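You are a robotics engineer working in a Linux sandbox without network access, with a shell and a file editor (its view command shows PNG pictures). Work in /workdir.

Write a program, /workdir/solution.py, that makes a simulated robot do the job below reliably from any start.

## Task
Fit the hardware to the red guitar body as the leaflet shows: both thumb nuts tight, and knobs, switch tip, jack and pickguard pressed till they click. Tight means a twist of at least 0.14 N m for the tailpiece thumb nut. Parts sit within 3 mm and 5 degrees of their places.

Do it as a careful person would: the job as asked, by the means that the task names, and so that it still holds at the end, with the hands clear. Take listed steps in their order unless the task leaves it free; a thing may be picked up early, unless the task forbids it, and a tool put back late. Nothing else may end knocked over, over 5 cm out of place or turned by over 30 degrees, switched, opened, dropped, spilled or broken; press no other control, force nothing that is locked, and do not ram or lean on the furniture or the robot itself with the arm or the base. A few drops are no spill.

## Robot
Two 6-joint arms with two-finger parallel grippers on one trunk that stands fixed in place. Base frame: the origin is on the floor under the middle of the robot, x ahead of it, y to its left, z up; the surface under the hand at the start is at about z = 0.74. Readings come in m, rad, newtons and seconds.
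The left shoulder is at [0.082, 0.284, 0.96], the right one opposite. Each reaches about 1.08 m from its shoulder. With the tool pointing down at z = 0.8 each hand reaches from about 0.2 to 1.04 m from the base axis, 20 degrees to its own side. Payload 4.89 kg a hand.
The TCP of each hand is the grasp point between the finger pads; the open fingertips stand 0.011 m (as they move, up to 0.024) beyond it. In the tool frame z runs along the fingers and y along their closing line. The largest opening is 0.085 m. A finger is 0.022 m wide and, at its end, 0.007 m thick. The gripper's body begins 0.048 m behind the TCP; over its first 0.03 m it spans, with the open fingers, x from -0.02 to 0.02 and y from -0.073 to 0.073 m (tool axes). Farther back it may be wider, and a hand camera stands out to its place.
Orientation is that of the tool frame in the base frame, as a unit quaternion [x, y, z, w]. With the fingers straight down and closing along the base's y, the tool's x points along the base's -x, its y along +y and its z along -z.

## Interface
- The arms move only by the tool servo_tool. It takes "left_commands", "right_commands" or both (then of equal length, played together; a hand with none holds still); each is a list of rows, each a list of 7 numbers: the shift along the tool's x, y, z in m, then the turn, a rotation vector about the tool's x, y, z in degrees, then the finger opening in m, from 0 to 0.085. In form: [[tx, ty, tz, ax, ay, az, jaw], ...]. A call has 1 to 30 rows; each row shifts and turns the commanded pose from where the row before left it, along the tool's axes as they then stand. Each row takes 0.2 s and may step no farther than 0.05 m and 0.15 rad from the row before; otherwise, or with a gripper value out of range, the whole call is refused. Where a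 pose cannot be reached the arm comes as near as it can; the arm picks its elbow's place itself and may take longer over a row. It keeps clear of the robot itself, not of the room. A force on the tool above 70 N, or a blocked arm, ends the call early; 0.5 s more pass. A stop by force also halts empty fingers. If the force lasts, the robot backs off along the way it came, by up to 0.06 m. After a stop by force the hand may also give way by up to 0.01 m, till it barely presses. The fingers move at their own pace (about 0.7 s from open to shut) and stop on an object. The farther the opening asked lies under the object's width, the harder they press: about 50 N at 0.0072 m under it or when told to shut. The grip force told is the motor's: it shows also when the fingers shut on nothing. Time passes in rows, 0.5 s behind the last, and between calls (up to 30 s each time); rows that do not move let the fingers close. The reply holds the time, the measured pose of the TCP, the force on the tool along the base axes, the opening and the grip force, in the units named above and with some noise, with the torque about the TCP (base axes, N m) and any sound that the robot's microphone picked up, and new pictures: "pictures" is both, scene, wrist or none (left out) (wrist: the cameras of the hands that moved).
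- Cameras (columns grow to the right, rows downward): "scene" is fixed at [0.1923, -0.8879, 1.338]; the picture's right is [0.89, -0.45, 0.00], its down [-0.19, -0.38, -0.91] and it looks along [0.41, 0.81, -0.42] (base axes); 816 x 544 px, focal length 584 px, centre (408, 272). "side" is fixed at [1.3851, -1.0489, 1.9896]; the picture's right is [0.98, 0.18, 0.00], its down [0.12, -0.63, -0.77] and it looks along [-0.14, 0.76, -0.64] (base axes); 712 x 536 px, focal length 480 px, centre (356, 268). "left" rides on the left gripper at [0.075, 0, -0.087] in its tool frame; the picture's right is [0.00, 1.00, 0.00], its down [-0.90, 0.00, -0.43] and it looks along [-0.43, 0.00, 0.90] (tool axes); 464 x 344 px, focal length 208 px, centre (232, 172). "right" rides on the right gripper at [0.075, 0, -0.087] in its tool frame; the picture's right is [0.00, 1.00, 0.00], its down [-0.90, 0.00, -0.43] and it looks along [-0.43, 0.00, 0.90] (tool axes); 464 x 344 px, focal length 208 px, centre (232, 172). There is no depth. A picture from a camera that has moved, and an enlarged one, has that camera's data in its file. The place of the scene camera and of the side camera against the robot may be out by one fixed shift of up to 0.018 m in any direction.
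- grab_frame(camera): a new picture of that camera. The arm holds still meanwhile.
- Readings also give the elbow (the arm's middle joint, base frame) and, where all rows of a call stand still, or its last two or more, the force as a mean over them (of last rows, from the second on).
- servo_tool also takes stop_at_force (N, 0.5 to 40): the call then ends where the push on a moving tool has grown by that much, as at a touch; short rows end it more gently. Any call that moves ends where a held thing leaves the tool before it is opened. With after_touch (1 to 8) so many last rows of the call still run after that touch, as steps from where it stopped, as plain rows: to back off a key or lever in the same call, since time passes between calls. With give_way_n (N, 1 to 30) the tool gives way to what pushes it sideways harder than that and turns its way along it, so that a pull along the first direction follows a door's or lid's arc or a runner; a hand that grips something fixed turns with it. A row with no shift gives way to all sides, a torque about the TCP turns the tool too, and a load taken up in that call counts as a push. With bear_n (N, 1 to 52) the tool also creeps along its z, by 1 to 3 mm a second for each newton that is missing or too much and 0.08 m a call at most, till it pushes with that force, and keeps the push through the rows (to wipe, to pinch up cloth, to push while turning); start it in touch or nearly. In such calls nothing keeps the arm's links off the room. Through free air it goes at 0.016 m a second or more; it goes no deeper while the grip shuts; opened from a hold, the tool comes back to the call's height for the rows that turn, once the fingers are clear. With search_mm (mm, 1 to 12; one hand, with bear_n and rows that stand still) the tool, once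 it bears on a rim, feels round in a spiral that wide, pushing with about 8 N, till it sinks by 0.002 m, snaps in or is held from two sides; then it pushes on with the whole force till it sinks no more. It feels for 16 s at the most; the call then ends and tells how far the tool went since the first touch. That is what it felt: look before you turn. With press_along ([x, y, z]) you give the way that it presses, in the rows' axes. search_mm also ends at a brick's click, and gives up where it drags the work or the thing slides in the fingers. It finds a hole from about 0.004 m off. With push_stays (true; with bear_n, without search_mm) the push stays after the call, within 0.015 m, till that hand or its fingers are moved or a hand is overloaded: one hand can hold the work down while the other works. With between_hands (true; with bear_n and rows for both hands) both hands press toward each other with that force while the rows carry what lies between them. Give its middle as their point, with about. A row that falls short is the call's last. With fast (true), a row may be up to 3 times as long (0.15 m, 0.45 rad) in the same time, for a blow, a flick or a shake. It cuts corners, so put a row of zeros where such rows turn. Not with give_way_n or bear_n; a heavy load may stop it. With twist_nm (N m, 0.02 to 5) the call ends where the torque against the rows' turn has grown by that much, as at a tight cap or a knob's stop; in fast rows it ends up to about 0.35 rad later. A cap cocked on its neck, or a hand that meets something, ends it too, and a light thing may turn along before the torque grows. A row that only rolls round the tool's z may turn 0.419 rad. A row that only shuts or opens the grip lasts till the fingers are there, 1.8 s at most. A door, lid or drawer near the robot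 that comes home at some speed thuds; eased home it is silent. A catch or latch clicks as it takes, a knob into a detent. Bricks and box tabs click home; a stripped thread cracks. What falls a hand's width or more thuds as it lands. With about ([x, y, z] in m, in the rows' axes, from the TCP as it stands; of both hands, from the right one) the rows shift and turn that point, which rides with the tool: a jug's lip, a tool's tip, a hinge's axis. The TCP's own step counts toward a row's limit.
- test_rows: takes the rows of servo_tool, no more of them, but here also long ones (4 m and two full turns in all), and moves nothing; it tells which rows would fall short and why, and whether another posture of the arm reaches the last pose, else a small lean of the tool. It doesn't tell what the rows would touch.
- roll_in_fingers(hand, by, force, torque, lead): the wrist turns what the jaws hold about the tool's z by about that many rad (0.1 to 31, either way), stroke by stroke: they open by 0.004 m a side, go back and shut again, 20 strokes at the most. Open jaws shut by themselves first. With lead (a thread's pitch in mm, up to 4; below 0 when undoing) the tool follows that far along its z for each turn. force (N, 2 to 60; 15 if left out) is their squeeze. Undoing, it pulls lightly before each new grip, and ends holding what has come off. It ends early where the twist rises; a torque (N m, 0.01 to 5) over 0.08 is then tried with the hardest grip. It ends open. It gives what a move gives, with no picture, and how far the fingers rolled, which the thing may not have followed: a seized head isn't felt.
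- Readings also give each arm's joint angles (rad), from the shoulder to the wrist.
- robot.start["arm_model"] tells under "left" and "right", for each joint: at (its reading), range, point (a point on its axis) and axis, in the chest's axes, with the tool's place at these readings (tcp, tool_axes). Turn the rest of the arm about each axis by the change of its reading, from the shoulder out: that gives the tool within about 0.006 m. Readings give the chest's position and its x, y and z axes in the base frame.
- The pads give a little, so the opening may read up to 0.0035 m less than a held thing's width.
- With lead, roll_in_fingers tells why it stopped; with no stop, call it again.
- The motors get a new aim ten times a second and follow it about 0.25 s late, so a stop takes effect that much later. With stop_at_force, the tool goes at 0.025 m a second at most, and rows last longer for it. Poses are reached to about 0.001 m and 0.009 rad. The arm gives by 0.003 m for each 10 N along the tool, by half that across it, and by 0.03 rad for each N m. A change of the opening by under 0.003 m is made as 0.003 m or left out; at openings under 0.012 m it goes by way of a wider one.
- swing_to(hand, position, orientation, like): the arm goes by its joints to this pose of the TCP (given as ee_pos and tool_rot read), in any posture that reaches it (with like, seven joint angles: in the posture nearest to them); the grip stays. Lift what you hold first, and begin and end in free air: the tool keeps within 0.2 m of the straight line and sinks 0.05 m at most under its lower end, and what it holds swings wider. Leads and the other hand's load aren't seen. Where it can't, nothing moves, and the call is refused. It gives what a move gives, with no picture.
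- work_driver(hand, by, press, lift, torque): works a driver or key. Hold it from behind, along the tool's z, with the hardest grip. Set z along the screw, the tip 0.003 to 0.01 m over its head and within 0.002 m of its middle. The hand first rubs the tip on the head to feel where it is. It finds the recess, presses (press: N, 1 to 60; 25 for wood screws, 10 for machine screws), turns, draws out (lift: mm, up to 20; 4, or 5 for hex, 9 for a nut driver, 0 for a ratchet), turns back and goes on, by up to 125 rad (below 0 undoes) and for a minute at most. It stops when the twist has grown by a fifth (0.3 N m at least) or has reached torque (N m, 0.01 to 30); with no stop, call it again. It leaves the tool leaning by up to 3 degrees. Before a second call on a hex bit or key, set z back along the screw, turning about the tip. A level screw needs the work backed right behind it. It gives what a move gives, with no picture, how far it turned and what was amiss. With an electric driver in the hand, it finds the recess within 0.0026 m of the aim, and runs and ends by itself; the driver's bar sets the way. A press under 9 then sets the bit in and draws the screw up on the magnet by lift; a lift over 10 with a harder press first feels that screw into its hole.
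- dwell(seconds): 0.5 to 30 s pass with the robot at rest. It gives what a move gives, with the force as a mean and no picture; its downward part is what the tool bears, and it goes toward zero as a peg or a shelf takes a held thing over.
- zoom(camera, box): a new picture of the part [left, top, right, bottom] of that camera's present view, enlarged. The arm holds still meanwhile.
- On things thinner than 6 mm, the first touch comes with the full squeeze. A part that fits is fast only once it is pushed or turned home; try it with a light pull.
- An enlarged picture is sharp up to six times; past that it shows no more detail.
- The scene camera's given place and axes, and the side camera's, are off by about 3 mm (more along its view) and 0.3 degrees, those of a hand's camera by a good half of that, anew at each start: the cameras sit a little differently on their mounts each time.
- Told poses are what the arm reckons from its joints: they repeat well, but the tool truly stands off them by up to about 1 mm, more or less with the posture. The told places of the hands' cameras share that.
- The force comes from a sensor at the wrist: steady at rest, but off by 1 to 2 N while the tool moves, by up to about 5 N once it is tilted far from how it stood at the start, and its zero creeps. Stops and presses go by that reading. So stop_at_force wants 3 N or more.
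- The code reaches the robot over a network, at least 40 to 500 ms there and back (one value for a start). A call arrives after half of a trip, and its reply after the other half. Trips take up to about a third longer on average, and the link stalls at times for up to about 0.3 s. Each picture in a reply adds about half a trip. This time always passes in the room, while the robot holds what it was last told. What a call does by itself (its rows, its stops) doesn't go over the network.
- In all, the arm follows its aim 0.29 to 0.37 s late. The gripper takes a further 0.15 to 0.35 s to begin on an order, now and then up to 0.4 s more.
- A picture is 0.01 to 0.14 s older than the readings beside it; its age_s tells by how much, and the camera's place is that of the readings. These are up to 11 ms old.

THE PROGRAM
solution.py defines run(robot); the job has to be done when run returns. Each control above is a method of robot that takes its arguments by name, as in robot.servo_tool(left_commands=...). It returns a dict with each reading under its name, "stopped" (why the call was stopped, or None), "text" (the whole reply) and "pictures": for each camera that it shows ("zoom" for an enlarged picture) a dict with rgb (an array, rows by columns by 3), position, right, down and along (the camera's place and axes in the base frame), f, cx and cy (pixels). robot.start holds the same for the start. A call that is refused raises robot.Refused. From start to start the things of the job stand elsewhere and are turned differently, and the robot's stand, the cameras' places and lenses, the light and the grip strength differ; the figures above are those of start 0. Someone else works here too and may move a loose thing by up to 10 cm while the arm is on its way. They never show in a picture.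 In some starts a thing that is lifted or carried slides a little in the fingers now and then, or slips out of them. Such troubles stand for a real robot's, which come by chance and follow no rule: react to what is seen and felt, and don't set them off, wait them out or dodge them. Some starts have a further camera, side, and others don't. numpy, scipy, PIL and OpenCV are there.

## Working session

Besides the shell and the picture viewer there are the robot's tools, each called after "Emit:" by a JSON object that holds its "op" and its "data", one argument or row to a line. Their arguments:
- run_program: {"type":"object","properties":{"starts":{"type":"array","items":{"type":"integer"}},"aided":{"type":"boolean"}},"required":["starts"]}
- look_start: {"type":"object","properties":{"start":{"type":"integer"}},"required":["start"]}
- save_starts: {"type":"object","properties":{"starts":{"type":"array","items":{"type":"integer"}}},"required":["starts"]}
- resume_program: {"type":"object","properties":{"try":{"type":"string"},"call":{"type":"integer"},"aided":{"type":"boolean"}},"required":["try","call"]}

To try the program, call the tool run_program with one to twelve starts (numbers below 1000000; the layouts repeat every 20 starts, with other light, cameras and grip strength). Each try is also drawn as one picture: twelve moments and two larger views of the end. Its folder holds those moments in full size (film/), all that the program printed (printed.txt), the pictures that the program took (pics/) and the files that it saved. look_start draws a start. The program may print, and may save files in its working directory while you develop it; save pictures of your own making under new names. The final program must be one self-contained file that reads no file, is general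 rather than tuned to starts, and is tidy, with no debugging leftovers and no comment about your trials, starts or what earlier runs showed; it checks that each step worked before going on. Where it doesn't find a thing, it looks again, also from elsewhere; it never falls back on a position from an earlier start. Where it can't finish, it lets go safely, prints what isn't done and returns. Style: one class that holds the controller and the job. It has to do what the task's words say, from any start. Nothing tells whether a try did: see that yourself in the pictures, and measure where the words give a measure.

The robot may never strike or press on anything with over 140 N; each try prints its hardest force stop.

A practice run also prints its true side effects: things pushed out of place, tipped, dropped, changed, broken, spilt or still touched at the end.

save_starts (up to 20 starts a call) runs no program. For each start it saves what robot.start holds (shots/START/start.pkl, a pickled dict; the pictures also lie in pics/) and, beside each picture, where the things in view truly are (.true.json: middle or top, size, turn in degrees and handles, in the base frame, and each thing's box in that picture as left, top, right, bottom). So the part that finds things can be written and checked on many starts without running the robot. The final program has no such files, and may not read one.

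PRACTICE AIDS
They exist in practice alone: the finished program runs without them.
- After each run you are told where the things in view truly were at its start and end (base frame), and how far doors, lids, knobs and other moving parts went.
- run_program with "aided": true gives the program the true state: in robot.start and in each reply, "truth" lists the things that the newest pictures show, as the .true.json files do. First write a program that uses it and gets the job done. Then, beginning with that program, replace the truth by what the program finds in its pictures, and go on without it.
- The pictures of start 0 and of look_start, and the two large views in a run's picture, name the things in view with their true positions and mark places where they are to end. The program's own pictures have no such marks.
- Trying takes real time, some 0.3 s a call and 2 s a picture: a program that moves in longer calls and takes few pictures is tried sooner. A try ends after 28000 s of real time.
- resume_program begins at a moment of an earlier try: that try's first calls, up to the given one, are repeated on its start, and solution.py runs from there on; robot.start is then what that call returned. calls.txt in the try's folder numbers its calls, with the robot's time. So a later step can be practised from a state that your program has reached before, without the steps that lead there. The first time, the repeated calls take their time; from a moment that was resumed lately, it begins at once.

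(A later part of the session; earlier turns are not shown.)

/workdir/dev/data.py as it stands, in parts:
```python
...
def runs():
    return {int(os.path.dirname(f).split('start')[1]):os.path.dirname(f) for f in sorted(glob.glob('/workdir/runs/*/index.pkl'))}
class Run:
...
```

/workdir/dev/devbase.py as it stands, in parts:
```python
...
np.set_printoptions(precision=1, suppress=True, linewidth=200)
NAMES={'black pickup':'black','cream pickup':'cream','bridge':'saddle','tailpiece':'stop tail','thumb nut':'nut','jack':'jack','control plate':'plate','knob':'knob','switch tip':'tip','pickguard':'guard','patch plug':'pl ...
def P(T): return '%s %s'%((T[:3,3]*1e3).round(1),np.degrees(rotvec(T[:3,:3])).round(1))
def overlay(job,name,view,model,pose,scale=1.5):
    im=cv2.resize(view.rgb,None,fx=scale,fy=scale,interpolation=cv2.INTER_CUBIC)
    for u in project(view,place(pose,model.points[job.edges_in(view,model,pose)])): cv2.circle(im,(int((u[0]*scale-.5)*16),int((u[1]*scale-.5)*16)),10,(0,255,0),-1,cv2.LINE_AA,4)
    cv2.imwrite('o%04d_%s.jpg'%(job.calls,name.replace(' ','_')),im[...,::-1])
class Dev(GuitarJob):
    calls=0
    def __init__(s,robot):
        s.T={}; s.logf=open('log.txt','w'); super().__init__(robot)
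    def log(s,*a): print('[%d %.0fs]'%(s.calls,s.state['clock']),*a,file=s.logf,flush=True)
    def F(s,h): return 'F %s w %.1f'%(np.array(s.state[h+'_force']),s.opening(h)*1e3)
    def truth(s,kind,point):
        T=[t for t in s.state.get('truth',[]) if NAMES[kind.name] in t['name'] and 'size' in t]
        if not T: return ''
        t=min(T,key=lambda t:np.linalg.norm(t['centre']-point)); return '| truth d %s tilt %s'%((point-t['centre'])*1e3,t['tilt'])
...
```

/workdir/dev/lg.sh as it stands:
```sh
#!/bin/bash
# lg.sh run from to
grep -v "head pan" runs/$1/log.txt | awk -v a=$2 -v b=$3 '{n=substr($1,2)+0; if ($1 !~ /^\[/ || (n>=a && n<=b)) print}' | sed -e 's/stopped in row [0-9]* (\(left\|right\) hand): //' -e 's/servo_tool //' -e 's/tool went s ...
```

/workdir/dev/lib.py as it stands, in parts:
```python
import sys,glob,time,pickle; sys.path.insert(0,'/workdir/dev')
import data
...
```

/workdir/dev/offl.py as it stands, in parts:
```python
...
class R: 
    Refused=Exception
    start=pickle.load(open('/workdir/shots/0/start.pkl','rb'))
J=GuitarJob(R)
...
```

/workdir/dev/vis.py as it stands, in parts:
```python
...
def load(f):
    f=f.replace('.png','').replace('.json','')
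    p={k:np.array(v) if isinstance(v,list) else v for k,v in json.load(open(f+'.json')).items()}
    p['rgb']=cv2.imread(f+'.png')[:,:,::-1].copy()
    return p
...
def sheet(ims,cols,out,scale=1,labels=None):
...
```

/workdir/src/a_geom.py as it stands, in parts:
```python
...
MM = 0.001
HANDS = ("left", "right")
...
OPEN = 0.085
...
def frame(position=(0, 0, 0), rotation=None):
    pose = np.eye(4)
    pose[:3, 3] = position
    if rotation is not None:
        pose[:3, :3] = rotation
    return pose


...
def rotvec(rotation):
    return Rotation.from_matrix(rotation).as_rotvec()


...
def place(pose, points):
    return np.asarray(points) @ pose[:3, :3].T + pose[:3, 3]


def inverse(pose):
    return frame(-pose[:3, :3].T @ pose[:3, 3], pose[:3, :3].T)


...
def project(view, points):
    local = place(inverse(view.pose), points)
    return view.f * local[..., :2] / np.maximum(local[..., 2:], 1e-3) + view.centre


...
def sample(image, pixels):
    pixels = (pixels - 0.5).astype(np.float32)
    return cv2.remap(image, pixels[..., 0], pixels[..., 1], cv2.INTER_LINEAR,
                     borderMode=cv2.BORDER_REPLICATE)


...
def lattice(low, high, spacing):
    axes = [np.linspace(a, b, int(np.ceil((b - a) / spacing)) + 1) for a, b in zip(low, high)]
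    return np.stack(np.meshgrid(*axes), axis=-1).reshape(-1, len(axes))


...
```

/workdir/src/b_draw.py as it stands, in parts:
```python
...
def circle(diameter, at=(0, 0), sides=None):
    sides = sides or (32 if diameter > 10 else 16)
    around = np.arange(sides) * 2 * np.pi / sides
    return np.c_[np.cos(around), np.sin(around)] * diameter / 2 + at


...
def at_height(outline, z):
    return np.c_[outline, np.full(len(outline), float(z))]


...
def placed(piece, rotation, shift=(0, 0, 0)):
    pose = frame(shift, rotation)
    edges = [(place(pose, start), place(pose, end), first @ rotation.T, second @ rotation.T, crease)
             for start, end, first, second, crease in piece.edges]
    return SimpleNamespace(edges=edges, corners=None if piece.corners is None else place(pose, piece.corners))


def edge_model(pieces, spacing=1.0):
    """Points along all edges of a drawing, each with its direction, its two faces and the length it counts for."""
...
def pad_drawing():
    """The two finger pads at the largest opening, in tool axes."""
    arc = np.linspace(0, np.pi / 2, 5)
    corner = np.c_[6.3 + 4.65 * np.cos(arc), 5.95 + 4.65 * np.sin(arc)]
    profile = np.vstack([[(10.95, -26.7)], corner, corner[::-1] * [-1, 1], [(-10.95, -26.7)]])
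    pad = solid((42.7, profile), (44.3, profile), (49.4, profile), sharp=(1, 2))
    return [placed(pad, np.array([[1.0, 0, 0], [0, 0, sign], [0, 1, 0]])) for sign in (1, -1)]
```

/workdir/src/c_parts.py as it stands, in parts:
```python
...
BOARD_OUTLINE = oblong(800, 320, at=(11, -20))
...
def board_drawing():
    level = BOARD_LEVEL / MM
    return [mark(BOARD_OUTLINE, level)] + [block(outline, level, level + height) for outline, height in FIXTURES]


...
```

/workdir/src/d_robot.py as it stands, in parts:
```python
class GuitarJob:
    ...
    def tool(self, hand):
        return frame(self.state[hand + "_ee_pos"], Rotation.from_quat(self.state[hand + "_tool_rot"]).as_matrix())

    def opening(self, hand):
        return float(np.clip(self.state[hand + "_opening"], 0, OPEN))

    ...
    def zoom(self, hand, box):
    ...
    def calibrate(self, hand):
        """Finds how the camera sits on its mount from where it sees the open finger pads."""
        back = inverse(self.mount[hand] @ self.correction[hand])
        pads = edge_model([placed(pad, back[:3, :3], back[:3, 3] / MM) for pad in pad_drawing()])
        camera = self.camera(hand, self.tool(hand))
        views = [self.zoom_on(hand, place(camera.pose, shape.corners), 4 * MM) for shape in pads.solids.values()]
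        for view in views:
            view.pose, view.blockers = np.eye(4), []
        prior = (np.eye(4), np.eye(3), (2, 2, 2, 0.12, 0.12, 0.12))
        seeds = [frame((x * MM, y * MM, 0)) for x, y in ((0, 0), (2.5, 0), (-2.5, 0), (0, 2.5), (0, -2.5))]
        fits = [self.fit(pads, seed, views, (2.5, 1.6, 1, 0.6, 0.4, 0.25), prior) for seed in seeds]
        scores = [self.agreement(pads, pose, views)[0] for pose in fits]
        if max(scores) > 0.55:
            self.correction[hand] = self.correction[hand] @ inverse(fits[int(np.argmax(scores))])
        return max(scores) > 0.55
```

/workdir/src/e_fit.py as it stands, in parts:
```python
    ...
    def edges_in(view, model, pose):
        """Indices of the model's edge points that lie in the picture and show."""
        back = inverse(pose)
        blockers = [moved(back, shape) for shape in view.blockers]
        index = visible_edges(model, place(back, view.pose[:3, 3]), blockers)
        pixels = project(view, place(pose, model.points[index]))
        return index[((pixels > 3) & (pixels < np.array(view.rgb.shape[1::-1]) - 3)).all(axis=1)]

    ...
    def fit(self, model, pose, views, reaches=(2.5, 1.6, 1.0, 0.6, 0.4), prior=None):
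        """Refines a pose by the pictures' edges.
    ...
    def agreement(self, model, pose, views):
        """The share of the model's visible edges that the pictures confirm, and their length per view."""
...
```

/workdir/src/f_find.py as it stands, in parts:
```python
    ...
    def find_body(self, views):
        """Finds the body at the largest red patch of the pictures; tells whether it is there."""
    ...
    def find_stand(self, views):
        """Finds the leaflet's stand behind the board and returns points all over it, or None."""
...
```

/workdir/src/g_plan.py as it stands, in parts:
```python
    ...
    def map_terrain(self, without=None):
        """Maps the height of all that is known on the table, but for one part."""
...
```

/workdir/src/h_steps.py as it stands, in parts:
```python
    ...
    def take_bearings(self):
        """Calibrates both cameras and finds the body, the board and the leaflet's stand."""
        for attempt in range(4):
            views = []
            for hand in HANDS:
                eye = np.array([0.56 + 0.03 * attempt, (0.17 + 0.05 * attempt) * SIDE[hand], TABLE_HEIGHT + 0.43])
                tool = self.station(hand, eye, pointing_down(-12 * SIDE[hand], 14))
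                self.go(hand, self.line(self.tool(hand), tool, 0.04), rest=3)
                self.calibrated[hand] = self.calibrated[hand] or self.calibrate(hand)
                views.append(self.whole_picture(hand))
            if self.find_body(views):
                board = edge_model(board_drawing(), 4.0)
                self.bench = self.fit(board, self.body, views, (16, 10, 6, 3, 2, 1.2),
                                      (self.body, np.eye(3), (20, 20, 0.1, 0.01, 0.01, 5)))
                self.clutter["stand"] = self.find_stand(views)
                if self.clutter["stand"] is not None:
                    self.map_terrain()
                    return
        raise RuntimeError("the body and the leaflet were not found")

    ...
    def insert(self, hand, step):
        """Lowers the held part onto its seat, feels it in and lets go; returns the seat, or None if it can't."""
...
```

View /workdir/view/cal.png

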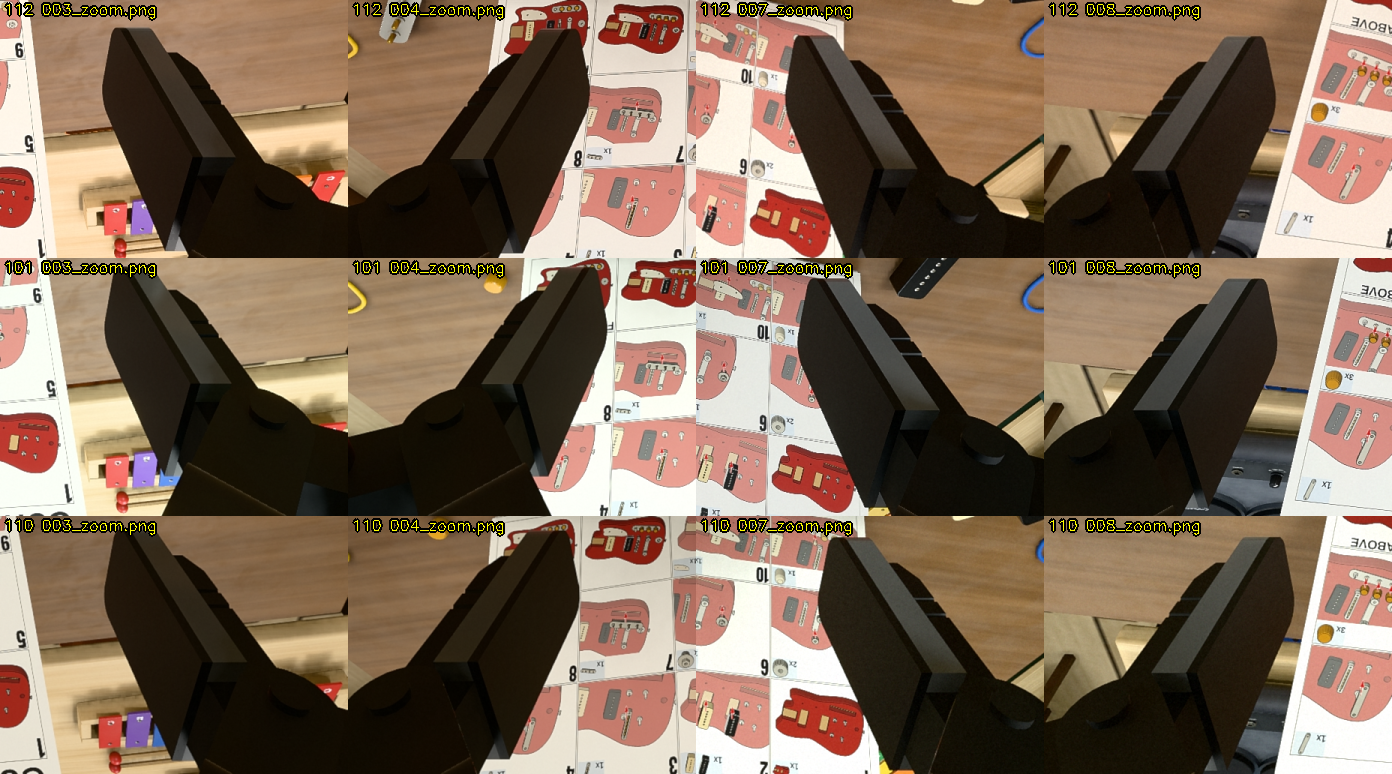

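```bash
cd /workdir && for s in 109 112; do grep -v "head pan" runs/011_start$s/log.txt | grep -B2 -A4 "TROUBLE the left hand was" | grep -v "^--" | cut -c1-250;  echo; done; dev/lg.sh 011_start110 300 1175 200 | grep -E "TROUBLE|inspect|plan|SURVEY|EXAM|set down|held.*SLID|last look" | cut -c1-170
```

```text
[88 144s]   held 0.68  [ 0.2 -0.2  0.2] [ 1.1  0.6 -0.1] w 33.8 last 0.61
[89 146s]   > servo_tool stopped in row 5 (left hand): the held thing left the tool
[89 146s] TROUBLE the left hand was stopped: stopped in row 5 (left hand): the held thing left the tool; the commanded pose is now the measured one
[118 158s] SURVEY left 18s cream pickup [924. 270. 763.] t1 0.73/0.54; black pickup [857. 410. 762.] t2 0.55/0.32; tailpiece [700. 388. 755.] t8 0.59/0.33; thumb nut [633. 296. 752.] t2 0.63/0.27; thumb nut [694. 106. 801.] t83 0.65/0.24 | plugs 7 | 
[124 183s] inspect black pickup [856.7 410.6 761.2] tilt 0.8 share 0.64 rating 0.35 gap -1.6 | truth d [ 0.7 -0.4  0.2] tilt 0
[124 183s] plan seat left cost 2.1 lean 1 grip lean 0 width 34.3 spread 48.0 in hand [-0.   0.  25.3] [  -0. -180.   -0.] t 0
[139 209s]   held 0.64  [ 0.2 -0.1 -0. ] [ 0.1  1.2 -0.2] w 33.8 last 0.64
[264 400s]   held 0.62 SLID [-1.1  0.4  0.3] [ 0.4 -0.3 -0.1] w 18.6 last 0.78
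[265 403s]   > servo_tool stopped in row 4 (left hand): the held thing left the tool
[265 403s] TROUBLE the left hand was stopped: stopped in row 4 (left hand): the held thing left the tool; the commanded pose is now the measured one
[294 414s] SURVEY left 11s tailpiece [711. 403. 754.] t3 0.56/0.37; thumb nut [633. 296. 756.] t177 0.58/0.34; thumb nut [779. 290. 754.] t2 0.56/0.26 | plugs 7 | missing []
[300 432s] inspect tailpiece [710.4 403.4 754.3] tilt 8.1 share 0.64 rating 0.26 gap -2.9 | truth d [0.4 0.4 0.3] tilt 0
[300 432s] plan seat left cost 3.9 lean 10 grip lean 0 width 17.6 spread 32.0 in hand [-0.  0. 24.] [-180.   -0.   -0.] t 0
[315 457s]   held 0.66  [-0.9  0.4 -0. ] [ 0.  -0.4 -0.2] w 18.2 last 0.73

[241 384s] plan seat left cost 1.1 lean 0 grip lean 180 width 21.0 spread 35.0 in hand [ 0.   0.  19.4] [  -0.   -0. -180.] t 0
[256 409s]   held 0.93  [-0.1 -0.  -0.1] [ 0.1 -0.   0. ] w 20.8 last 0.77
[257 411s] TROUBLE the left hand was stopped: stopped in row 7 (left hand): the held thing left the tool; the commanded pose is now the measured one
[264 420s] inspect thumb nut [758.3 372.2 755.2] tilt 179.0 share 0.68 rating 0.33 gap 3.8 | truth d [0.3 0.2 1.2] tilt 0
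[264 420s] plan seat left cost 1.5 lean 1 grip lean 180 width 21.0 spread 35.0 in hand [ 0.   0.  19.4] [  0.   0. -90.] t 0
[279 444s]   held 0.92  [-0.2 -0.   0.1] [ 0.1 -0.1  0. ] w 20.4 last 0.76
[286 453s]   body 0.70 [ 0.2 -0.2 -0.7] [-0.  0. -0.]

[311 670s] TROUBLE the left hand was stopped: the held thing left the tool; the commanded pose is now the measured one
[340 686s] SURVEY left 9s thumb nut [721. 220. 755.] t1 0.59/0.30 | plugs 7 | missing []
[346 703s] inspect thumb nut [721.7 219.3 755.4] tilt 0.4 share 0.65 rating 0.35 gap 1.3 | truth d [-0.3  0.3  1.4] tilt 0
[346 703s] plan seat left cost 1.7 lean 0 grip lean 0 width 21.0 spread 35.0 in hand [ 0.   0.  19.4] [109.6 142.8   0. ] t 0
[386 927s] EXAM thumb nut ok share 0.64 aside 0.1 above -0.6 lean 0.2  | truth d [-0.4  0.1  0.9] tilt 0
[393 940s] inspect jack [ 701.1 -405.1  762.7] tilt 0.6 share 0.79 rating 0.49 gap 0.6 | truth d [-0.9 -0.1  0.7] tilt 0
[393 940s] plan seat right cost 2.2 lean 1 grip lean 0 width 14.8 spread 29.0 in hand [ 0.   0.  31.8] [  -0. -180.   -0.] t 2
[421 991s] TROUBLE the jack slipped out of the fingers
[452 1016s] SURVEY left 11s jack [713. 143. 796.] t178 0.55/0.12 | plugs 7 | missing []
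[458 1036s] inspect jack [713.6 141.9 795.7] tilt 179.5 share 0.57 rating 0.11 gap -4.4 | truth d [-0.4 -0.1 11.7] tilt 0
[458 1036s] plan lying left cost 27.4 lean 44 grip lean 135 width 15.7 spread 30.0 in hand [ 6.  -0.  24.1] [ -52.4   21.7 -126.5] t 1
[483 1087s] set down [713.4 221.3 765.1] tilt 90 lean 46
[489 1094s] inspect jack [699.2 234.  765.8] tilt 116.3 share 0.34 rating -0.05 gap 0.3 | truth d [8.2 6.  3.8] tilt 65
[489 1094s] TROUBLE the jack is not where it was expected
[517 1109s] SURVEY left 10s jack [691. 228. 762.] t64 0.67/0.33 | plugs 7 | missing []
[523 1127s] inspect jack [691.3 227.5 762.2] tilt 64.6 share 0.65 rating 0.31 gap 1.0 | truth d [ 0.3 -0.5  0.2] tilt 65
[523 1127s] plan seat left cost 7.5 lean 53 grip lean 15 width 14.8 spread 29.0 in hand [ 0.   0.  33.1] [  -0. -165.   -0.] t 0
[538 1155s]   held 0.66 SLID [-0.2  0.2  1.6] [-0.6 -3.8  1.9] w 16.0 last 0.72
[560 1198s] EXAM jack ok share 0.80 aside 0.3 above 0.4 lean 0.4 clicked | truth d [-0.1 -0.2  0.5] tilt 0
[567 1213s] inspect control plate [ 829.3 -325.4  764.5] tilt 1.0 share 0.69 rating 0.38 gap 0.4 | truth d [-0.7 -0.4  0.5] tilt 0
[567 1213s] plan seat right cost 5.1 lean 1 grip lean 0 width 29.2 spread 43.0 in hand [-0.  -0.  18.7] [-180.   -0.   -0.] t 1
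[582 1242s]   held 0.67 SLID [1.7 0.  1.9] [-0.9 -1.2  0.1] w 28.8 last 0.75
[583 1246s] TROUBLE the right hand was stopped: the held thing left the tool; the commanded pose is now the measured one
[612 1263s] SURVEY right 30s switch tip [ 638. -242.  755.] t88 0.75/0.90; pickguard [ 571. -286.  758.] t32 0.74/0.60; control plate [ 787. -257.  765.] t0 0.72/0.48; kn
[618 1302s] inspect control plate [ 788.6 -256.6  764.9] tilt 0.4 share 0.73 rating 0.41 gap 0.7 | truth d [-0.4  0.4  0.9] tilt 0
[618 1302s] plan seat right cost 4.9 lean 0 grip lean 0 width 29.2 spread 43.0 in hand [-0.  -0.  18.7] [-180.   -0.   -0.] t 1
[633 1330s]   held 0.71 SLID [ 1.5 -0.1  0.6] [-0.5 -0.2  0.2] w 28.8 last 0.78
[641 1341s]   held 0.79 SLID [ 0.5  0.1 -0.6] [0.1 0.4 0.1] w 28.8 last 0.78
[663 1376s] EXAM control plate ok share 0.72 aside 2.1 above 8.6 lean 6.6  | truth d [ 0.  -0.4  1.2] tilt 7
[663 1376s] TROUBLE the control plate does not sit right
[670 1391s] inspect control plate [643.7  70.1 797.2] tilt 6.5 share 0.75 rating 0.17 gap -11.0 | truth d [-0.3 -0.9  1.2] tilt 7
[670 1391s] plan seat left cost 4.9 lean 7 grip lean 0 width 29.2 spread 43.0 in hand [ 0.   0.  18.7] [  -0. -180.   -0.] t 0
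[685 1419s]   held 0.74 SLID [1.  0.1 0.4] [-1.1 -0.1 -0.2] w 29.2 last 0.77
[707 1453s] EXAM control plate ok share 0.74 aside 1.7 above 7.9 lean 6.5  | truth d [ 0.4 -0.9  0.9] tilt 7
[707 1453s] TROUBLE the control plate does not sit right
[713 1461s] inspect control plate [643.2  66.3 797.5] tilt 6.5 share 0.78 rating 0.22 gap -10.7 | truth d [ 0.2 -0.7  1.5] tilt 7
[713 1461s] plan seat left cost 4.9 lean 7 grip lean 0 width 29.2 spread 43.0 in hand [ 0.   0.  18.7] [  -0. -180.   -0.] t 1
[728 1489s]   held 0.69 SLID [1.4 0.1 0.5] [-0.4  0.   0. ] w 28.8 last 0.77
[750 1523s] EXAM control plate ok share 0.75 aside 0.1 above 0.5 lean 0.3  | truth d [-0.5 -1.1  1.6] tilt 0
[757 1537s] inspect knob [ 759.2 -325.4  756.9] tilt 1.0 share 0.68 rating 0.40 gap 0.2 | truth d [-0.8 -0.4 -0.1] tilt 0
[757 1537s] plan seat right cost 1.6 lean 1 grip lean 0 width 22.0 spread 36.0 in hand [ 0.   0.  18.7] [  -0. -180.   -0.] t 2
[794 1600s] EXAM knob ok share 0.70 aside 0.1 above -0.2 lean 0.2 clicked | truth d [0.1 0.  0.4] tilt 0
[800 1609s] inspect knob [ 937.5 -301.4  747.9] tilt 1.0 share 0.64 rating 0.35 gap 0.1 | truth d [-0.5 -0.4 -0.1] tilt 0
[800 1609s] plan seat right cost 2.2 lean 1 grip lean 0 width 22.0 spread 36.0 in hand [ 0.   0.  18.7] [  46.6 -173.9   -0. ] t 1
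[837 1672s] EXAM knob ok share 0.72 aside 0.2 above 0.3 lean 0.8 clicked | truth d [0.  0.4 0.3] tilt 0
[844 1687s] inspect knob [638.1  14.7 798.4] tilt 63.7 share 0.25 rating -0.07 gap -0.9 | truth d [ -5.9 -65.3  -0.6] tilt 0
[844 1687s] TROUBLE the knob is not where it was expected
[872 1703s] SURVEY left 8s  | plugs 7 | missing ['knob']
[901 1730s] SURVEY right 20s switch tip [ 638. -242.  756.] t88 0.82/0.78; pickguard [ 571. -286.  758.] t32 0.70/0.51; knob [ 678. -330.  758.] t4 0.55/0.24 | plugs 7 | 
[907 1759s] inspect knob [ 679.3 -330.3  757.2] tilt 1.2 share 0.68 rating 0.41 gap 0.4 | truth d [-0.7 -0.3  0.2] tilt 0
[907 1759s] plan seat right cost 1.5 lean 1 grip lean 0 width 22.0 spread 36.0 in hand [ 0.   0.  18.7] [  90.  -155.9   -0. ] t 1
[910 1764s] last look 0.05 F [-0.5 -1.3  0. ] w 48.4
[910 1764s] TROUBLE the knob is no longer where it was
[916 1772s] inspect knob [ 683.5 -318.3  762.2] tilt 55.8 share 0.10 rating -0.19 gap 0.1 | truth d [-61.5  56.7   5.2] tilt 0
[916 1772s] TROUBLE the knob is not where it was expected
[944 1787s] SURVEY right 20s pickguard [ 571. -287.  758.] t32 0.76/0.67; switch tip [ 638. -242.  755.] t88 0.74/0.78; knob [ 743. -375.  757.] t2 0.59/0.29 | plugs 7 | 
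[950 1816s] inspect knob [ 744.8 -374.8  757.1] tilt 0.7 share 0.63 rating 0.36 gap 0.4 | truth d [-0.2  0.2  0.1] tilt 0
[950 1816s] plan seat right cost 1.5 lean 1 grip lean 0 width 22.0 spread 36.0 in hand [ 0.   0.  18.7] [  -0. -180.   -0.] t 2
[987 1882s] EXAM knob ok share 0.68 aside 0.4 above 0.2 lean 1.1 clicked | truth d [0.4 0.2 0.2] tilt 0
[993 1889s] inspect switch tip [ 639.  -241.6  754.3] tilt 90.3 share 0.85 rating 0.47 gap -0.2 | truth d [ 0.   0.4 -0.7] tilt 90
[993 1889s] plan seat right cost 9.6 lean 46 grip lean 45 width 11.8 spread 26.0 in hand [-6.   0.  21.9] [  52.4 -126.5  -21.7] t 0
[1030 1954s] EXAM switch tip ok share 0.64 aside 0.4 above -0.1 lean 1.5 clicked | truth d [ 0.6  0.4 -0.6] tilt 2
[1036 1962s] inspect pickguard [ 572.4 -286.3  757.4] tilt 31.4 share 0.76 rating 0.55 gap 0.5 | truth d [-0.6  0.7  0.4] tilt 31
[1036 1962s] plan upright right cost 19.8 lean 1 grip lean 30 width 40.8 spread 55.0 in hand [10.   4.7 14.8] [150.   0.   0.] t 0
[1051 1992s] last look 0.82 F [-0.6 -1.3 -0.2] w 55.2
[1051 1992s] TROUBLE the fingers missed the pickguard
[1058 2002s] inspect pickguard [ 576.4 -278.6  756.3] tilt 9.3 share 0.20 rating -0.10 gap -1.0 | truth d [40.4  0.4  8.3] tilt 32
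[1058 2002s] TROUBLE the pickguard is not where it was expected
[1086 2018s] SURVEY right 13s pickguard [ 535. -278.  750.] t28 0.77/0.56 | plugs 7 | missing []
[1092 2040s] inspect pickguard [ 535.4 -277.6  748.6] tilt 31.2 share 0.82 rating 0.59 gap 0.7 | truth d [-0.6  1.4  0.6] tilt 32
[1092 2040s] plan seat right cost 10.2 lean 21 grip lean 10 width 41.6 spread 56.0 in hand [28.   2.2 23.9] [-170.   -0.   -0.] t 0
[1107 2071s] last look 0.96 F [-0.4 -1.  -0.6] w 56.4
[1107 2071s] TROUBLE the fingers missed the pickguard
[1114 2081s] inspect pickguard [ 549.2 -283.7  750.5] tilt 42.7 share 0.65 rating 0.32 gap -1.3 | truth d [-0.8  1.3 -1.5] tilt 47
[1114 2081s] plan upright right cost 15.8 lean 27 grip lean 21 width 47.2 spread 61.0 in hand [22.4  1.6 28.2] [  2.8 163.7 -21.6] t 1
[1129 2115s] last look 0.89 F [ 0.2  0.7 -0.8] w 61.6
[1129 2115s] TROUBLE the fingers missed the pickguard
[1136 2126s] inspect pickguard [ 536.4 -293.2  767.5] tilt 63.7 share 0.35 rating -0.07 gap -0.1 | truth d [ 8.4 -4.2 19.5] tilt 180
[1136 2126s] TROUBLE the pickguard is not where it was expected
[1164 2142s] SURVEY right 14s pickguard [ 526. -288.  750.] t179 0.89/0.54 | plugs 7 | missing []
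[1170 2164s] inspect pickguard [ 527.8 -288.   748.6] tilt 179.0 share 0.84 rating 0.51 gap 0.6 | truth d [-0.2  1.   0.6] tilt 180
[1170 2164s] TROUBLE no room for the fingers round the pickguard
```

```bash
cd /workdir && cat dev/lib.py; cat runs/011_start100/pics/012_zoom.json; ls runs/011_start100/pics | sed -n 9,24p | tr '\n' ' '; ls runs/011_start100/film; cat > dev/rep.py <<'E'
"""offline replay of recorded runs"""
import sys,glob,os,pickle,json,re,time
sys.path.insert(0,'/workdir/dev')
exec(''.join(open(f).read() for f in sorted(glob.glob('/workdir/src/[a-y]_*.py'))))
from vis import load, sheet
np.set_printoptions(precision=1,suppress=True,linewidth=200)
def P(T): return '%s %s'%((T[:3,3]*1e3).round(1),np.degrees(rotvec(T[:3,:3])).round(1))
_K=[]
_cat=catalogue
def catalogue():
    if not _K: _K.append(_cat())
    return _K[0]
class Rob: Refused=KeyError
class Rep(GuitarJob):
    def __init__(s,run):
        s.dir=glob.glob('/workdir/runs/'+run+'*')[0]; s.start=int(s.dir.split('start')[1]); r=Rob()
        f=f'/workdir/shots/{s.start}/start.pkl'
        r.start=pickle.load(open(s.dir+'/start.pkl' if os.path.exists(s.dir+'/start.pkl') else f,'rb'))
        super().__init__(r)
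        s.zooms=[int(l.split()[0]) for l in open(s.dir+'/calls.txt') if l.split()[-1]=='zoom']
        fs=sorted(glob.glob(s.dir+'/pics/*_zoom.png'),key=lambda f:int(os.path.basename(f).split('_')[0]))
        s.files=dict(zip(s.zooms,fs)); s.queue=[]
        f=f'/workdir/shots/{s.start%20}/pics'
    def call(s,control,**a):
        assert control=='zoom'
        return {'pictures':{'zoom':load(s.files[s.queue.pop(0)])}}
    def view(s,hand,n,opening=OPEN):
        s.queue=[n]; s.state[hand+'_opening']=opening
        v=s.zoom(hand,(0,0,1,1)); p=v.tool; s.state[hand+'_ee_pos']=p[:3,3]; s.state[hand+'_tool_rot']=Rotation.from_matrix(p[:3,:3]).as_quat(); return v
    def before(s,n,k): return [z for z in s.zooms if z<=n][-k:]
    def restore(s,n):
        d=pickle.load(open(s.dir+'/snap%04d.pkl'%n,'rb')); thaw(s,d)
def overlay(job,view,model,pose,scale=1.5,col=(0,255,0),im=None):
    if im is None: im=cv2.resize(view.rgb,None,fx=scale,fy=scale,interpolation=cv2.INTER_CUBIC)
    for u in project(view,place(pose,model.points[job.edges_in(view,model,pose)])): cv2.circle(im,(int((u[0]*scale-.5)*16),int((u[1]*scale-.5)*16)),10,col,-1,cv2.LINE_AA,4)
    return im
E
ls shots | tr '\n' ' '
```

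```text
import sys,glob,time,pickle; sys.path.insert(0,'/workdir/dev')
import data
from data import Run, sheet
exec(compile(''.join(open(f).read() for f in sorted(glob.glob('/workdir/src/*.py'))),'sol','exec'))
003_zoom.json 003_zoom.png 004_zoom.json 004_zoom.png 005_zoom.json 005_zoom.png 007_zoom.json 007_zoom.png 008_zoom.json 008_zoom.png 010_zoom.json 010_zoom.png 014_zoom.json 014_zoom.png 015_zoom.json 015_zoom.png 00_0s.png
01_17s.png
02_27s.png
03_38s.png
04_77s.png
05_87s.png
06_92s.png
07_131s.png
08_147s.png
09_191s.png
10_230s.png
11_253s.png
0 1 10 11 12 13 14 15 16 17 18 19 2 3 4 5 6 7 8 9 cat: runs/011_start100/pics/012_zoom.json: No such file or directory
```

```bash
cd /workdir && ls runs/011_start100/pics | head -40 | tr '\n' ' '; cat runs/011_start100/pics/000_left.json; echo; cat runs/011_start100/pics/003_zoom.json; echo; python3 -c "
import pickle; d=pickle.load(open('shots/0/start.pkl','rb')); print(d.keys()); e=pickle.load(open('shots/2/start.pkl','rb')); print(e.keys(), e['chest position'], d['chest position'])"
```

```text
000_left.json 000_left.png 000_right.json 000_right.png 000_scene.json 000_scene.png 000_side.json 000_side.png 003_zoom.json 003_zoom.png 004_zoom.json 004_zoom.png 005_zoom.json 005_zoom.png 007_zoom.json 007_zoom.png 008_zoom.json 008_zoom.png 010_zoom.json 010_zoom.png 014_zoom.json 014_zoom.png 015_zoom.json 015_zoom.png 016_zoom.json 016_zoom.png 017_zoom.json 017_zoom.png 018_zoom.json 018_zoom.png 019_zoom.json 019_zoom.png 022_zoom.json 022_zoom.png 023_zoom.json 023_zoom.png 024_zoom.json 024_zoom.png 025_zoom.json 025_zoom.png {"position": [0.5893, 0.2756, 1.0976], "right": [-0.0008, 1.0, -0.0018], "down": [0.9026, 0.0016, 0.4305], "along": [0.4305, -0.0012, -0.9026], "f": 207.7, "cx": 232.0, "cy": 172.0, "age_s":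 0.051}
{"position": [0.5599, 0.1707, 1.1699], "right": [0.2091, 0.9779, -0.0031], "down": [0.757, -0.1599, 0.6336], "along": [0.619, -0.1348, -0.7737], "f": 729.2, "cx": -112.0, "cy": -80.7, "age_s": 0.039}
dict_keys(['stopped', 'text', 'clock', 'left_ee_pos', 'left_tool_rot', 'left_force', 'left_torque', 'left_opening', 'left_grasp_force', 'left_joint angles', 'left_elbow', 'right_ee_pos', 'right_tool_rot', 'right_force', 'right_torque', 'right_opening', 'right_grasp_force', 'right_joint angles', 'right_elbow', 'chest position', 'chest axes', 'pictures', 'arm_model'])
dict_keys(['stopped', 'text', 'clock', 'left_ee_pos', 'left_tool_rot', 'left_force', 'left_torque', 'left_opening', 'left_grasp_force', 'left_joint angles', 'left_elbow', 'right_ee_pos', 'right_tool_rot', 'right_force', 'right_torque', 'right_opening', 'right_grasp_force', 'right_joint angles', 'right_elbow', 'chest position', 'chest axes', 'pictures', 'arm_model']) [-0.0001, -0.0, 0.9601] [-0.0002, 0.0001, 0.96]
```

```bash
cd /workdir && python3 - <<'E'
s=open('dev/rep.py').read()
s=s.replace("""        f=f'/workdir/shots/{s.start}/start.pkl'
        r.start=pickle.load(open(s.dir+'/start.pkl' if os.path.exists(s.dir+'/start.pkl') else f,'rb'))
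        super().__init__(r)
""","""        r.start=pickle.load(open('/workdir/shots/0/start.pkl','rb'))
        super().__init__(r)
        if os.path.exists(s.dir+'/pics/000_left.json'): s.lens={h:load(s.dir+f'/pics/000_{h}.png') for h in HANDS}
""").replace("""        f=f'/workdir/shots/{s.start%20}/pics'
""","""    def truth(s):
        out=[]
        for f in glob.glob(f'/workdir/shots/{s.start%20}/pics/*.true.json'):
            d=json.load(open(f)); d=d if isinstance(d,list) else d['things']
            for t in d:
                if not any(t['name']==u['name'] and t.get('centre')==u.get('centre') for u in out): out.append(t)
        return out
""")
open('dev/rep.py','w').write(s)
E
python3 - <<'E'
exec(open('/workdir/dev/rep.py').read())
import resource
j=Rep('011_start112'); print(resource.getrusage(0).ru_maxrss/1e3)
print(j.truth()[:3])
for run in ('011_start112','011_start101','011_start108','011_start110'):
  j=Rep(run)
  for hand,ns in (('left',j.zooms[:2]),('right',j.zooms[3:5])):
    back = inverse(j.mount[hand])
    pads = edge_model([placed(pad, back[:3, :3], back[:3, 3] / MM) for pad in pad_drawing()])
    views=[j.view(hand,n) for n in ns]
    for v in views: v.pose,v.blockers=np.eye(4),[]
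    prior = (np.eye(4), np.eye(3), (3, 3, 3, 0.12, 0.12, 0.12))
    t=time.time()
    seeds=[frame(p) for p in lattice((-.006,-.006,-.004),(.006,.006,.004),0.004)]
    fits=[j.fit(pads, seed, views, (2.5, 1.6, 1, 0.6, 0.4, 0.25), prior) for seed in seeds]
    sc=np.array([j.agreement(pads,p,views)[0] for p in fits]); o=np.argsort(-sc)
    print(run,hand,len(seeds),'%.1fs'%(time.time()-t),P(inverse(fits[o[0]])),(sc[o]*100).round()[:16])
E
```

```text
131.364
[{'name': 'cream bar pickup', 'centre': [0.844, 0.28, 0.761], 'size': [0.034, 0.084, 0.025], 'yaw': 92.0, 'tilt': 0, 'foot_top_z': [0.749, 0.774], 'box': [314, 303, 332, 321]}, {'name': 'black bar pickup', 'centre': [0.846, 0.36, 0.761], 'size': [0.034, 0.084, 0.025], 'yaw': 23.0, 'tilt': 0, 'foot_top_z': [0.749, 0.774], 'box': [299, 297, 320, 310]}, {'name': 'six-saddle bridge', 'centre': [0.582, 0.141, 0.755], 'size': [0.013, 0.087, 0.013], 'yaw': -1.0, 'tilt': 0, 'foot_top_z': [0.749, 0.762], 'box': [296, 364, 314, 379]}]
011_start112 left 48 1.5s [ 1.8 -2.8 -0.8] [-0.  -0.   0.1] [82. 82. 82. 82. 82. 82. 43. 35. 35. 34. 34. 33. 33. 32. 31. 31.]
011_start112 right 48 1.4s [ 3.4 -2.4  0. ] [0.  0.  0.1] [86. 86. 86. 62. 45. 45. 41. 40. 40. 39. 38. 37. 37. 35. 34. 34.]
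011_start101 left 48 1.4s [-0.9 -0.9 -4.9] [-0.  0.  0.] [45. 42. 38. 38. 38. 38. 37. 37. 37. 36. 35. 34. 34. 31. 31. 30.]
011_start101 right 48 1.6s [1.1 0.9 2. ] [-0.   0.  -0.1] [83. 83. 83. 83. 53. 53. 46. 41. 41. 39. 38. 38. 36. 35. 34. 34.]
011_start108 left 48 1.6s [-0.1 -0.2 -1.8] [-0.1 -0.   0.2] [80. 80. 64. 58. 51. 44. 39. 39. 38. 38. 37. 34. 34. 34. 33. 33.]
011_start108 right 48 1.7s [ 1.7  2.5 -4. ] [-0.  -0.   0.1] [80. 80. 80. 64. 51. 42. 39. 39. 38. 37. 34. 33. 32. 31. 31. 30.]
011_start110 left 48 1.7s [ 1.5 -0.5  2.7] [-0.   0.   0.1] [80. 80. 80. 63. 54. 48. 45. 41. 40. 39. 37. 36. 36. 34. 33. 33.]
011_start110 right 48 1.5s [-0.6 -0.1  3.1] [-0.  0. -0.] [86. 86. 65. 51. 51. 49. 46. 45. 44. 43. 40. 39. 38. 38. 38. 38.]
```

Emit:
{"op": "save_starts", "data": {
  "starts": [100,101,102,103,104,105,106,108,109,110,111,112]
}}

```text
shots/100: start.pkl, pics/000_scene.true.json, pics/000_right.true.json, pics/000_left.true.json, pics/000_side.true.json
shots/101: start.pkl, pics/000_scene.true.json, pics/000_right.true.json, pics/000_left.true.json, pics/000_side.true.json
shots/102: start.pkl, pics/000_scene.true.json, pics/000_right.true.json, pics/000_left.true.json, pics/000_side.true.json
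shots/103: start.pkl, pics/000_scene.true.json, pics/000_right.true.json, pics/000_left.true.json, pics/000_side.true.json
shots/104: start.pkl, pics/000_scene.true.json, pics/000_right.true.json, pics/000_left.true.json, pics/000_side.true.json
shots/105: start.pkl, pics/000_scene.true.json, pics/000_right.true.json, pics/000_left.true.json, pics/000_side.true.json
shots/106: start.pkl, pics/000_scene.true.json, pics/000_right.true.json, pics/000_left.true.json, pics/000_side.true.json
shots/108: start.pkl, pics/000_scene.true.json, pics/000_right.true.json, pics/000_left.true.json, pics/000_side.true.json
shots/109: start.pkl, pics/000_scene.true.json, pics/000_right.true.json, pics/000_left.true.json, pics/000_side.true.json
shots/110: start.pkl, pics/000_scene.true.json, pics/000_right.true.json, pics/000_left.true.json, pics/000_side.true.json
shots/111: start.pkl, pics/000_scene.true.json, pics/000_right.true.json, pics/000_left.true.json, pics/000_side.true.json
shots/112: start.pkl, pics/000_scene.true.json, pics/000_right.true.json, pics/000_left.true.json, pics/000_side.true.json
```

```bash
cd /workdir && python3 - <<'E'
s=open('dev/rep.py').read()
s=s.replace("r.start=pickle.load(open('/workdir/shots/0/start.pkl','rb'))","r.start=pickle.load(open(s.dir+'/start.pkl' if os.path.exists(s.dir+'/start.pkl') else f'/workdir/shots/{s.start}/start.pkl','rb'))")
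s=s.replace("        if os.path.exists(s.dir+'/pics/000_left.json'): s.lens={h:load(s.dir+f'/pics/000_{h}.png') for h in HANDS}\n","")
s=s.replace("for f in glob.glob(f'/workdir/shots/{s.start%20}/pics/*.true.json'):","for f in [g for k in range(s.start%20,1000,20) for g in glob.glob(f'/workdir/shots/{k}/pics/*.true.json')]:")
s+='''
NAMES={'black pickup':'black','cream pickup':'cream','bridge':'saddle','tailpiece':'stop tail','thumb nut':'nut','jack':'jack','control plate':'plate','knob':'knob','switch tip':'tip','pickguard':'guard','patch plug':'plug'}
def bearings(j):
    z=j.zooms; views=[]
    for k,h in enumerate(HANDS):
        j.view(h,z[3*k]); j.queue=list(z[3*k:3*k+2]); assert j.calibrate(h); views.append(j.view(h,z[3*k+2]))
    assert j.find_body(views)
    j.find_bench(views); return views
def survey_views(j,hand,end):
    ns=j.before(end,24); return [[j.view(hand,n) for n in ns[6*k:6*k+6]] for k in range(4)]
'''
open('dev/rep.py','w').write(s)
s=open('src/d_robot.py').read()
old=s[s.index("        prior = (np.eye(4), np.eye(3), (2, 2, 2, 0.12"):]
new='''        prior = (np.eye(4), np.eye(3), (3, 3, 3, 0.12, 0.12, 0.12))
        fits = [self.fit(pads, frame(shift * MM), views, (4, 2.5, 1.6, 1, 0.6, 0.4, 0.25), prior)
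                for shift in lattice((-6, -6, -6), (6, 6, 6), 3.0)]
        scores = [self.agreement(pads, pose, views)[0] for pose in fits]
        if max(scores) > 0.62:
            self.correction[hand] = self.correction[hand] @ inverse(fits[int(np.argmax(scores))])
        return max(scores) > 0.62

'''
s=s.replace(old,new); open('src/d_robot.py','w').write(s)
s=open('src/h_steps.py').read()
old=s[s.index("            if self.find_body(views):\n                board"):s.index('        raise RuntimeError("the body and the leaflet')]
s=s.replace(old,"            if all(self.calibrated.values()) and self.find_body(views) and self.find_bench(views):\n                return\n")
open('src/h_steps.py','w').write(s)
s=open('src/f_find.py').read()
s+='''
    def find_bench(self, views):
        """Finds the board under the body and the stand behind it; tells whether they are there."""
        self.bench = self.fit(edge_model(board_drawing(), 4.0), self.body, views, (16, 10, 6, 3, 2, 1.2),
                              (self.body, np.eye(3), (20, 20, 0.1, 0.01, 0.01, 5)))
        stand = self.find_stand(views)
        if stand is not None:
            self.clutter["stand"] = stand
            self.map_terrain()
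        return stand is not None
'''
open('src/f_find.py','w').write(s)
E
python3 - <<'E'
exec(open('/workdir/dev/rep.py').read())
import resource
for st in (100,101,102,103,104,105,106,108,109,110,111,112):
    j=Rep('011_start%d'%st); t=time.time(); bearings(j)
    print(st,P(j.correction['left']),P(j.correction['right']),'%.0fs'%(time.time()-t),resource.getrusage(0).ru_maxrss//1000, len([t for t in j.truth() if any(n in t['name'] for n in NAMES.values()) and 'plug' not in t['name']]))
E
```

```text
100 [ 1.  -2.4 -0.5] [0.1 0.  0.1] [ 2.3  1.3 -1.6] [-0.  -0.1  0.1] 9s 207 13
101 [-1.4  0.8 -5.3] [-0.1 -0.1  0.1] [ 1.1 -0.5  1.8] [-0.   0.1 -0. ] 9s 210 13
102 [ 1.8 -1.3 -0.9] [ 0.  -0.  -0.1] [-1.8  1.2  0.8] [-0.  -0.1  0.1] 9s 211 13
103 [-1.1 -1.3 -0.9] [0.  0.1 0.1] [ 0.  -0.5 -2.1] [0.  0.1 0.3] 9s 211 13
104 [-2.5  0.4  1.5] [ 0.  -0.1 -0.1] [-1.3 -0.8  1.9] [-0.  -0.1  0. ] 8s 212 13
105 [ 1.  -0.6 -3.3] [-0.1 -0.   0.2] [-0.4  1.8  1.5] [-0.  -0.   0.1] 9s 212 13
106 [ 0.3  1.7 -1.7] [0.1 0.  0.1] [-0.6 -0.5 -1.1] [ 0.  -0.1 -0.1] 8s 213 13
108 [-0.9 -0.8 -1.7] [-0.1 -0.1  0.1] [ 2.3  1.5 -4.3] [-0.1 -0.1  0.1] 9s 213 13
109 [-0.6 -0.8  2.8] [ 0.1 -0.  -0.1] [ 1.2  0.4 -1.4] [-0.  -0.1 -0. ] 9s 214 13
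110 [1.3 1.2 3.3] [-0.1 -0.   0.1] [-2.3 -0.7  3. ] [-0.1 -0.  -0. ] 9s 214 13
111 [-0.9 -1.6  0.7] [-0.   0.   0.1] [ 1.9 -0.4 -1.4] [ 0. -0. -0.] 9s 214 13
112 [ 0.7 -2.2 -0.6] [ 0. -0.  0.] [ 3.  -4.1 -0.8] [0.  0.  0.1] 9s 214 13
```

```bash
cd /workdir && cat >> dev/rep.py <<'E'
def ortho(j,views,x0,x1,y0,y1,z,res=0.0006):
    xs=np.arange(x1,x0,-res); ys=np.arange(y1,y0,-res)
    X=np.stack([*np.meshgrid(xs,ys,indexing='ij'),np.full((len(xs),len(ys)),z)],-1); im=np.zeros((len(xs),len(ys),3),np.uint8)
    for v in views:
        px=project(v,X); m=((px>0)&(px<v.rgb.shape[1::-1])).all(2); im[m]=sample(v.rgb,px)[m]
    return im,(lambda p:(int(round((y1-p[1])/res)),int(round((x1-p[0])/res))))
E
python3 - <<'E'
exec(open('/workdir/dev/rep.py').read())
ims=[]
for st,h,end in ((100,'left',37),(111,'left',37),(105,'left',37),(101,'right',66)):
    j=Rep('011_start%d'%st); bearings(j); S=survey_views(j,h,end); b=j.bench[:3,3]
    y0,y1=(b[1]+0.08,b[1]+0.5) if h=='left' else (b[1]-0.5,b[1]-0.08)
    im,px=ortho(j,S[2][::-1],b[0]-0.22,b[0]+0.24,y0,y1,0.749,0.0006)
    for p in place(j.bench,at_height(BOARD_OUTLINE,-38)*MM): cv2.circle(im,px(p),2,(0,255,0),-1)
    ims.append(im)
sheet(ims,2,'view/o.png')
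E
```

```text
(no output)
```

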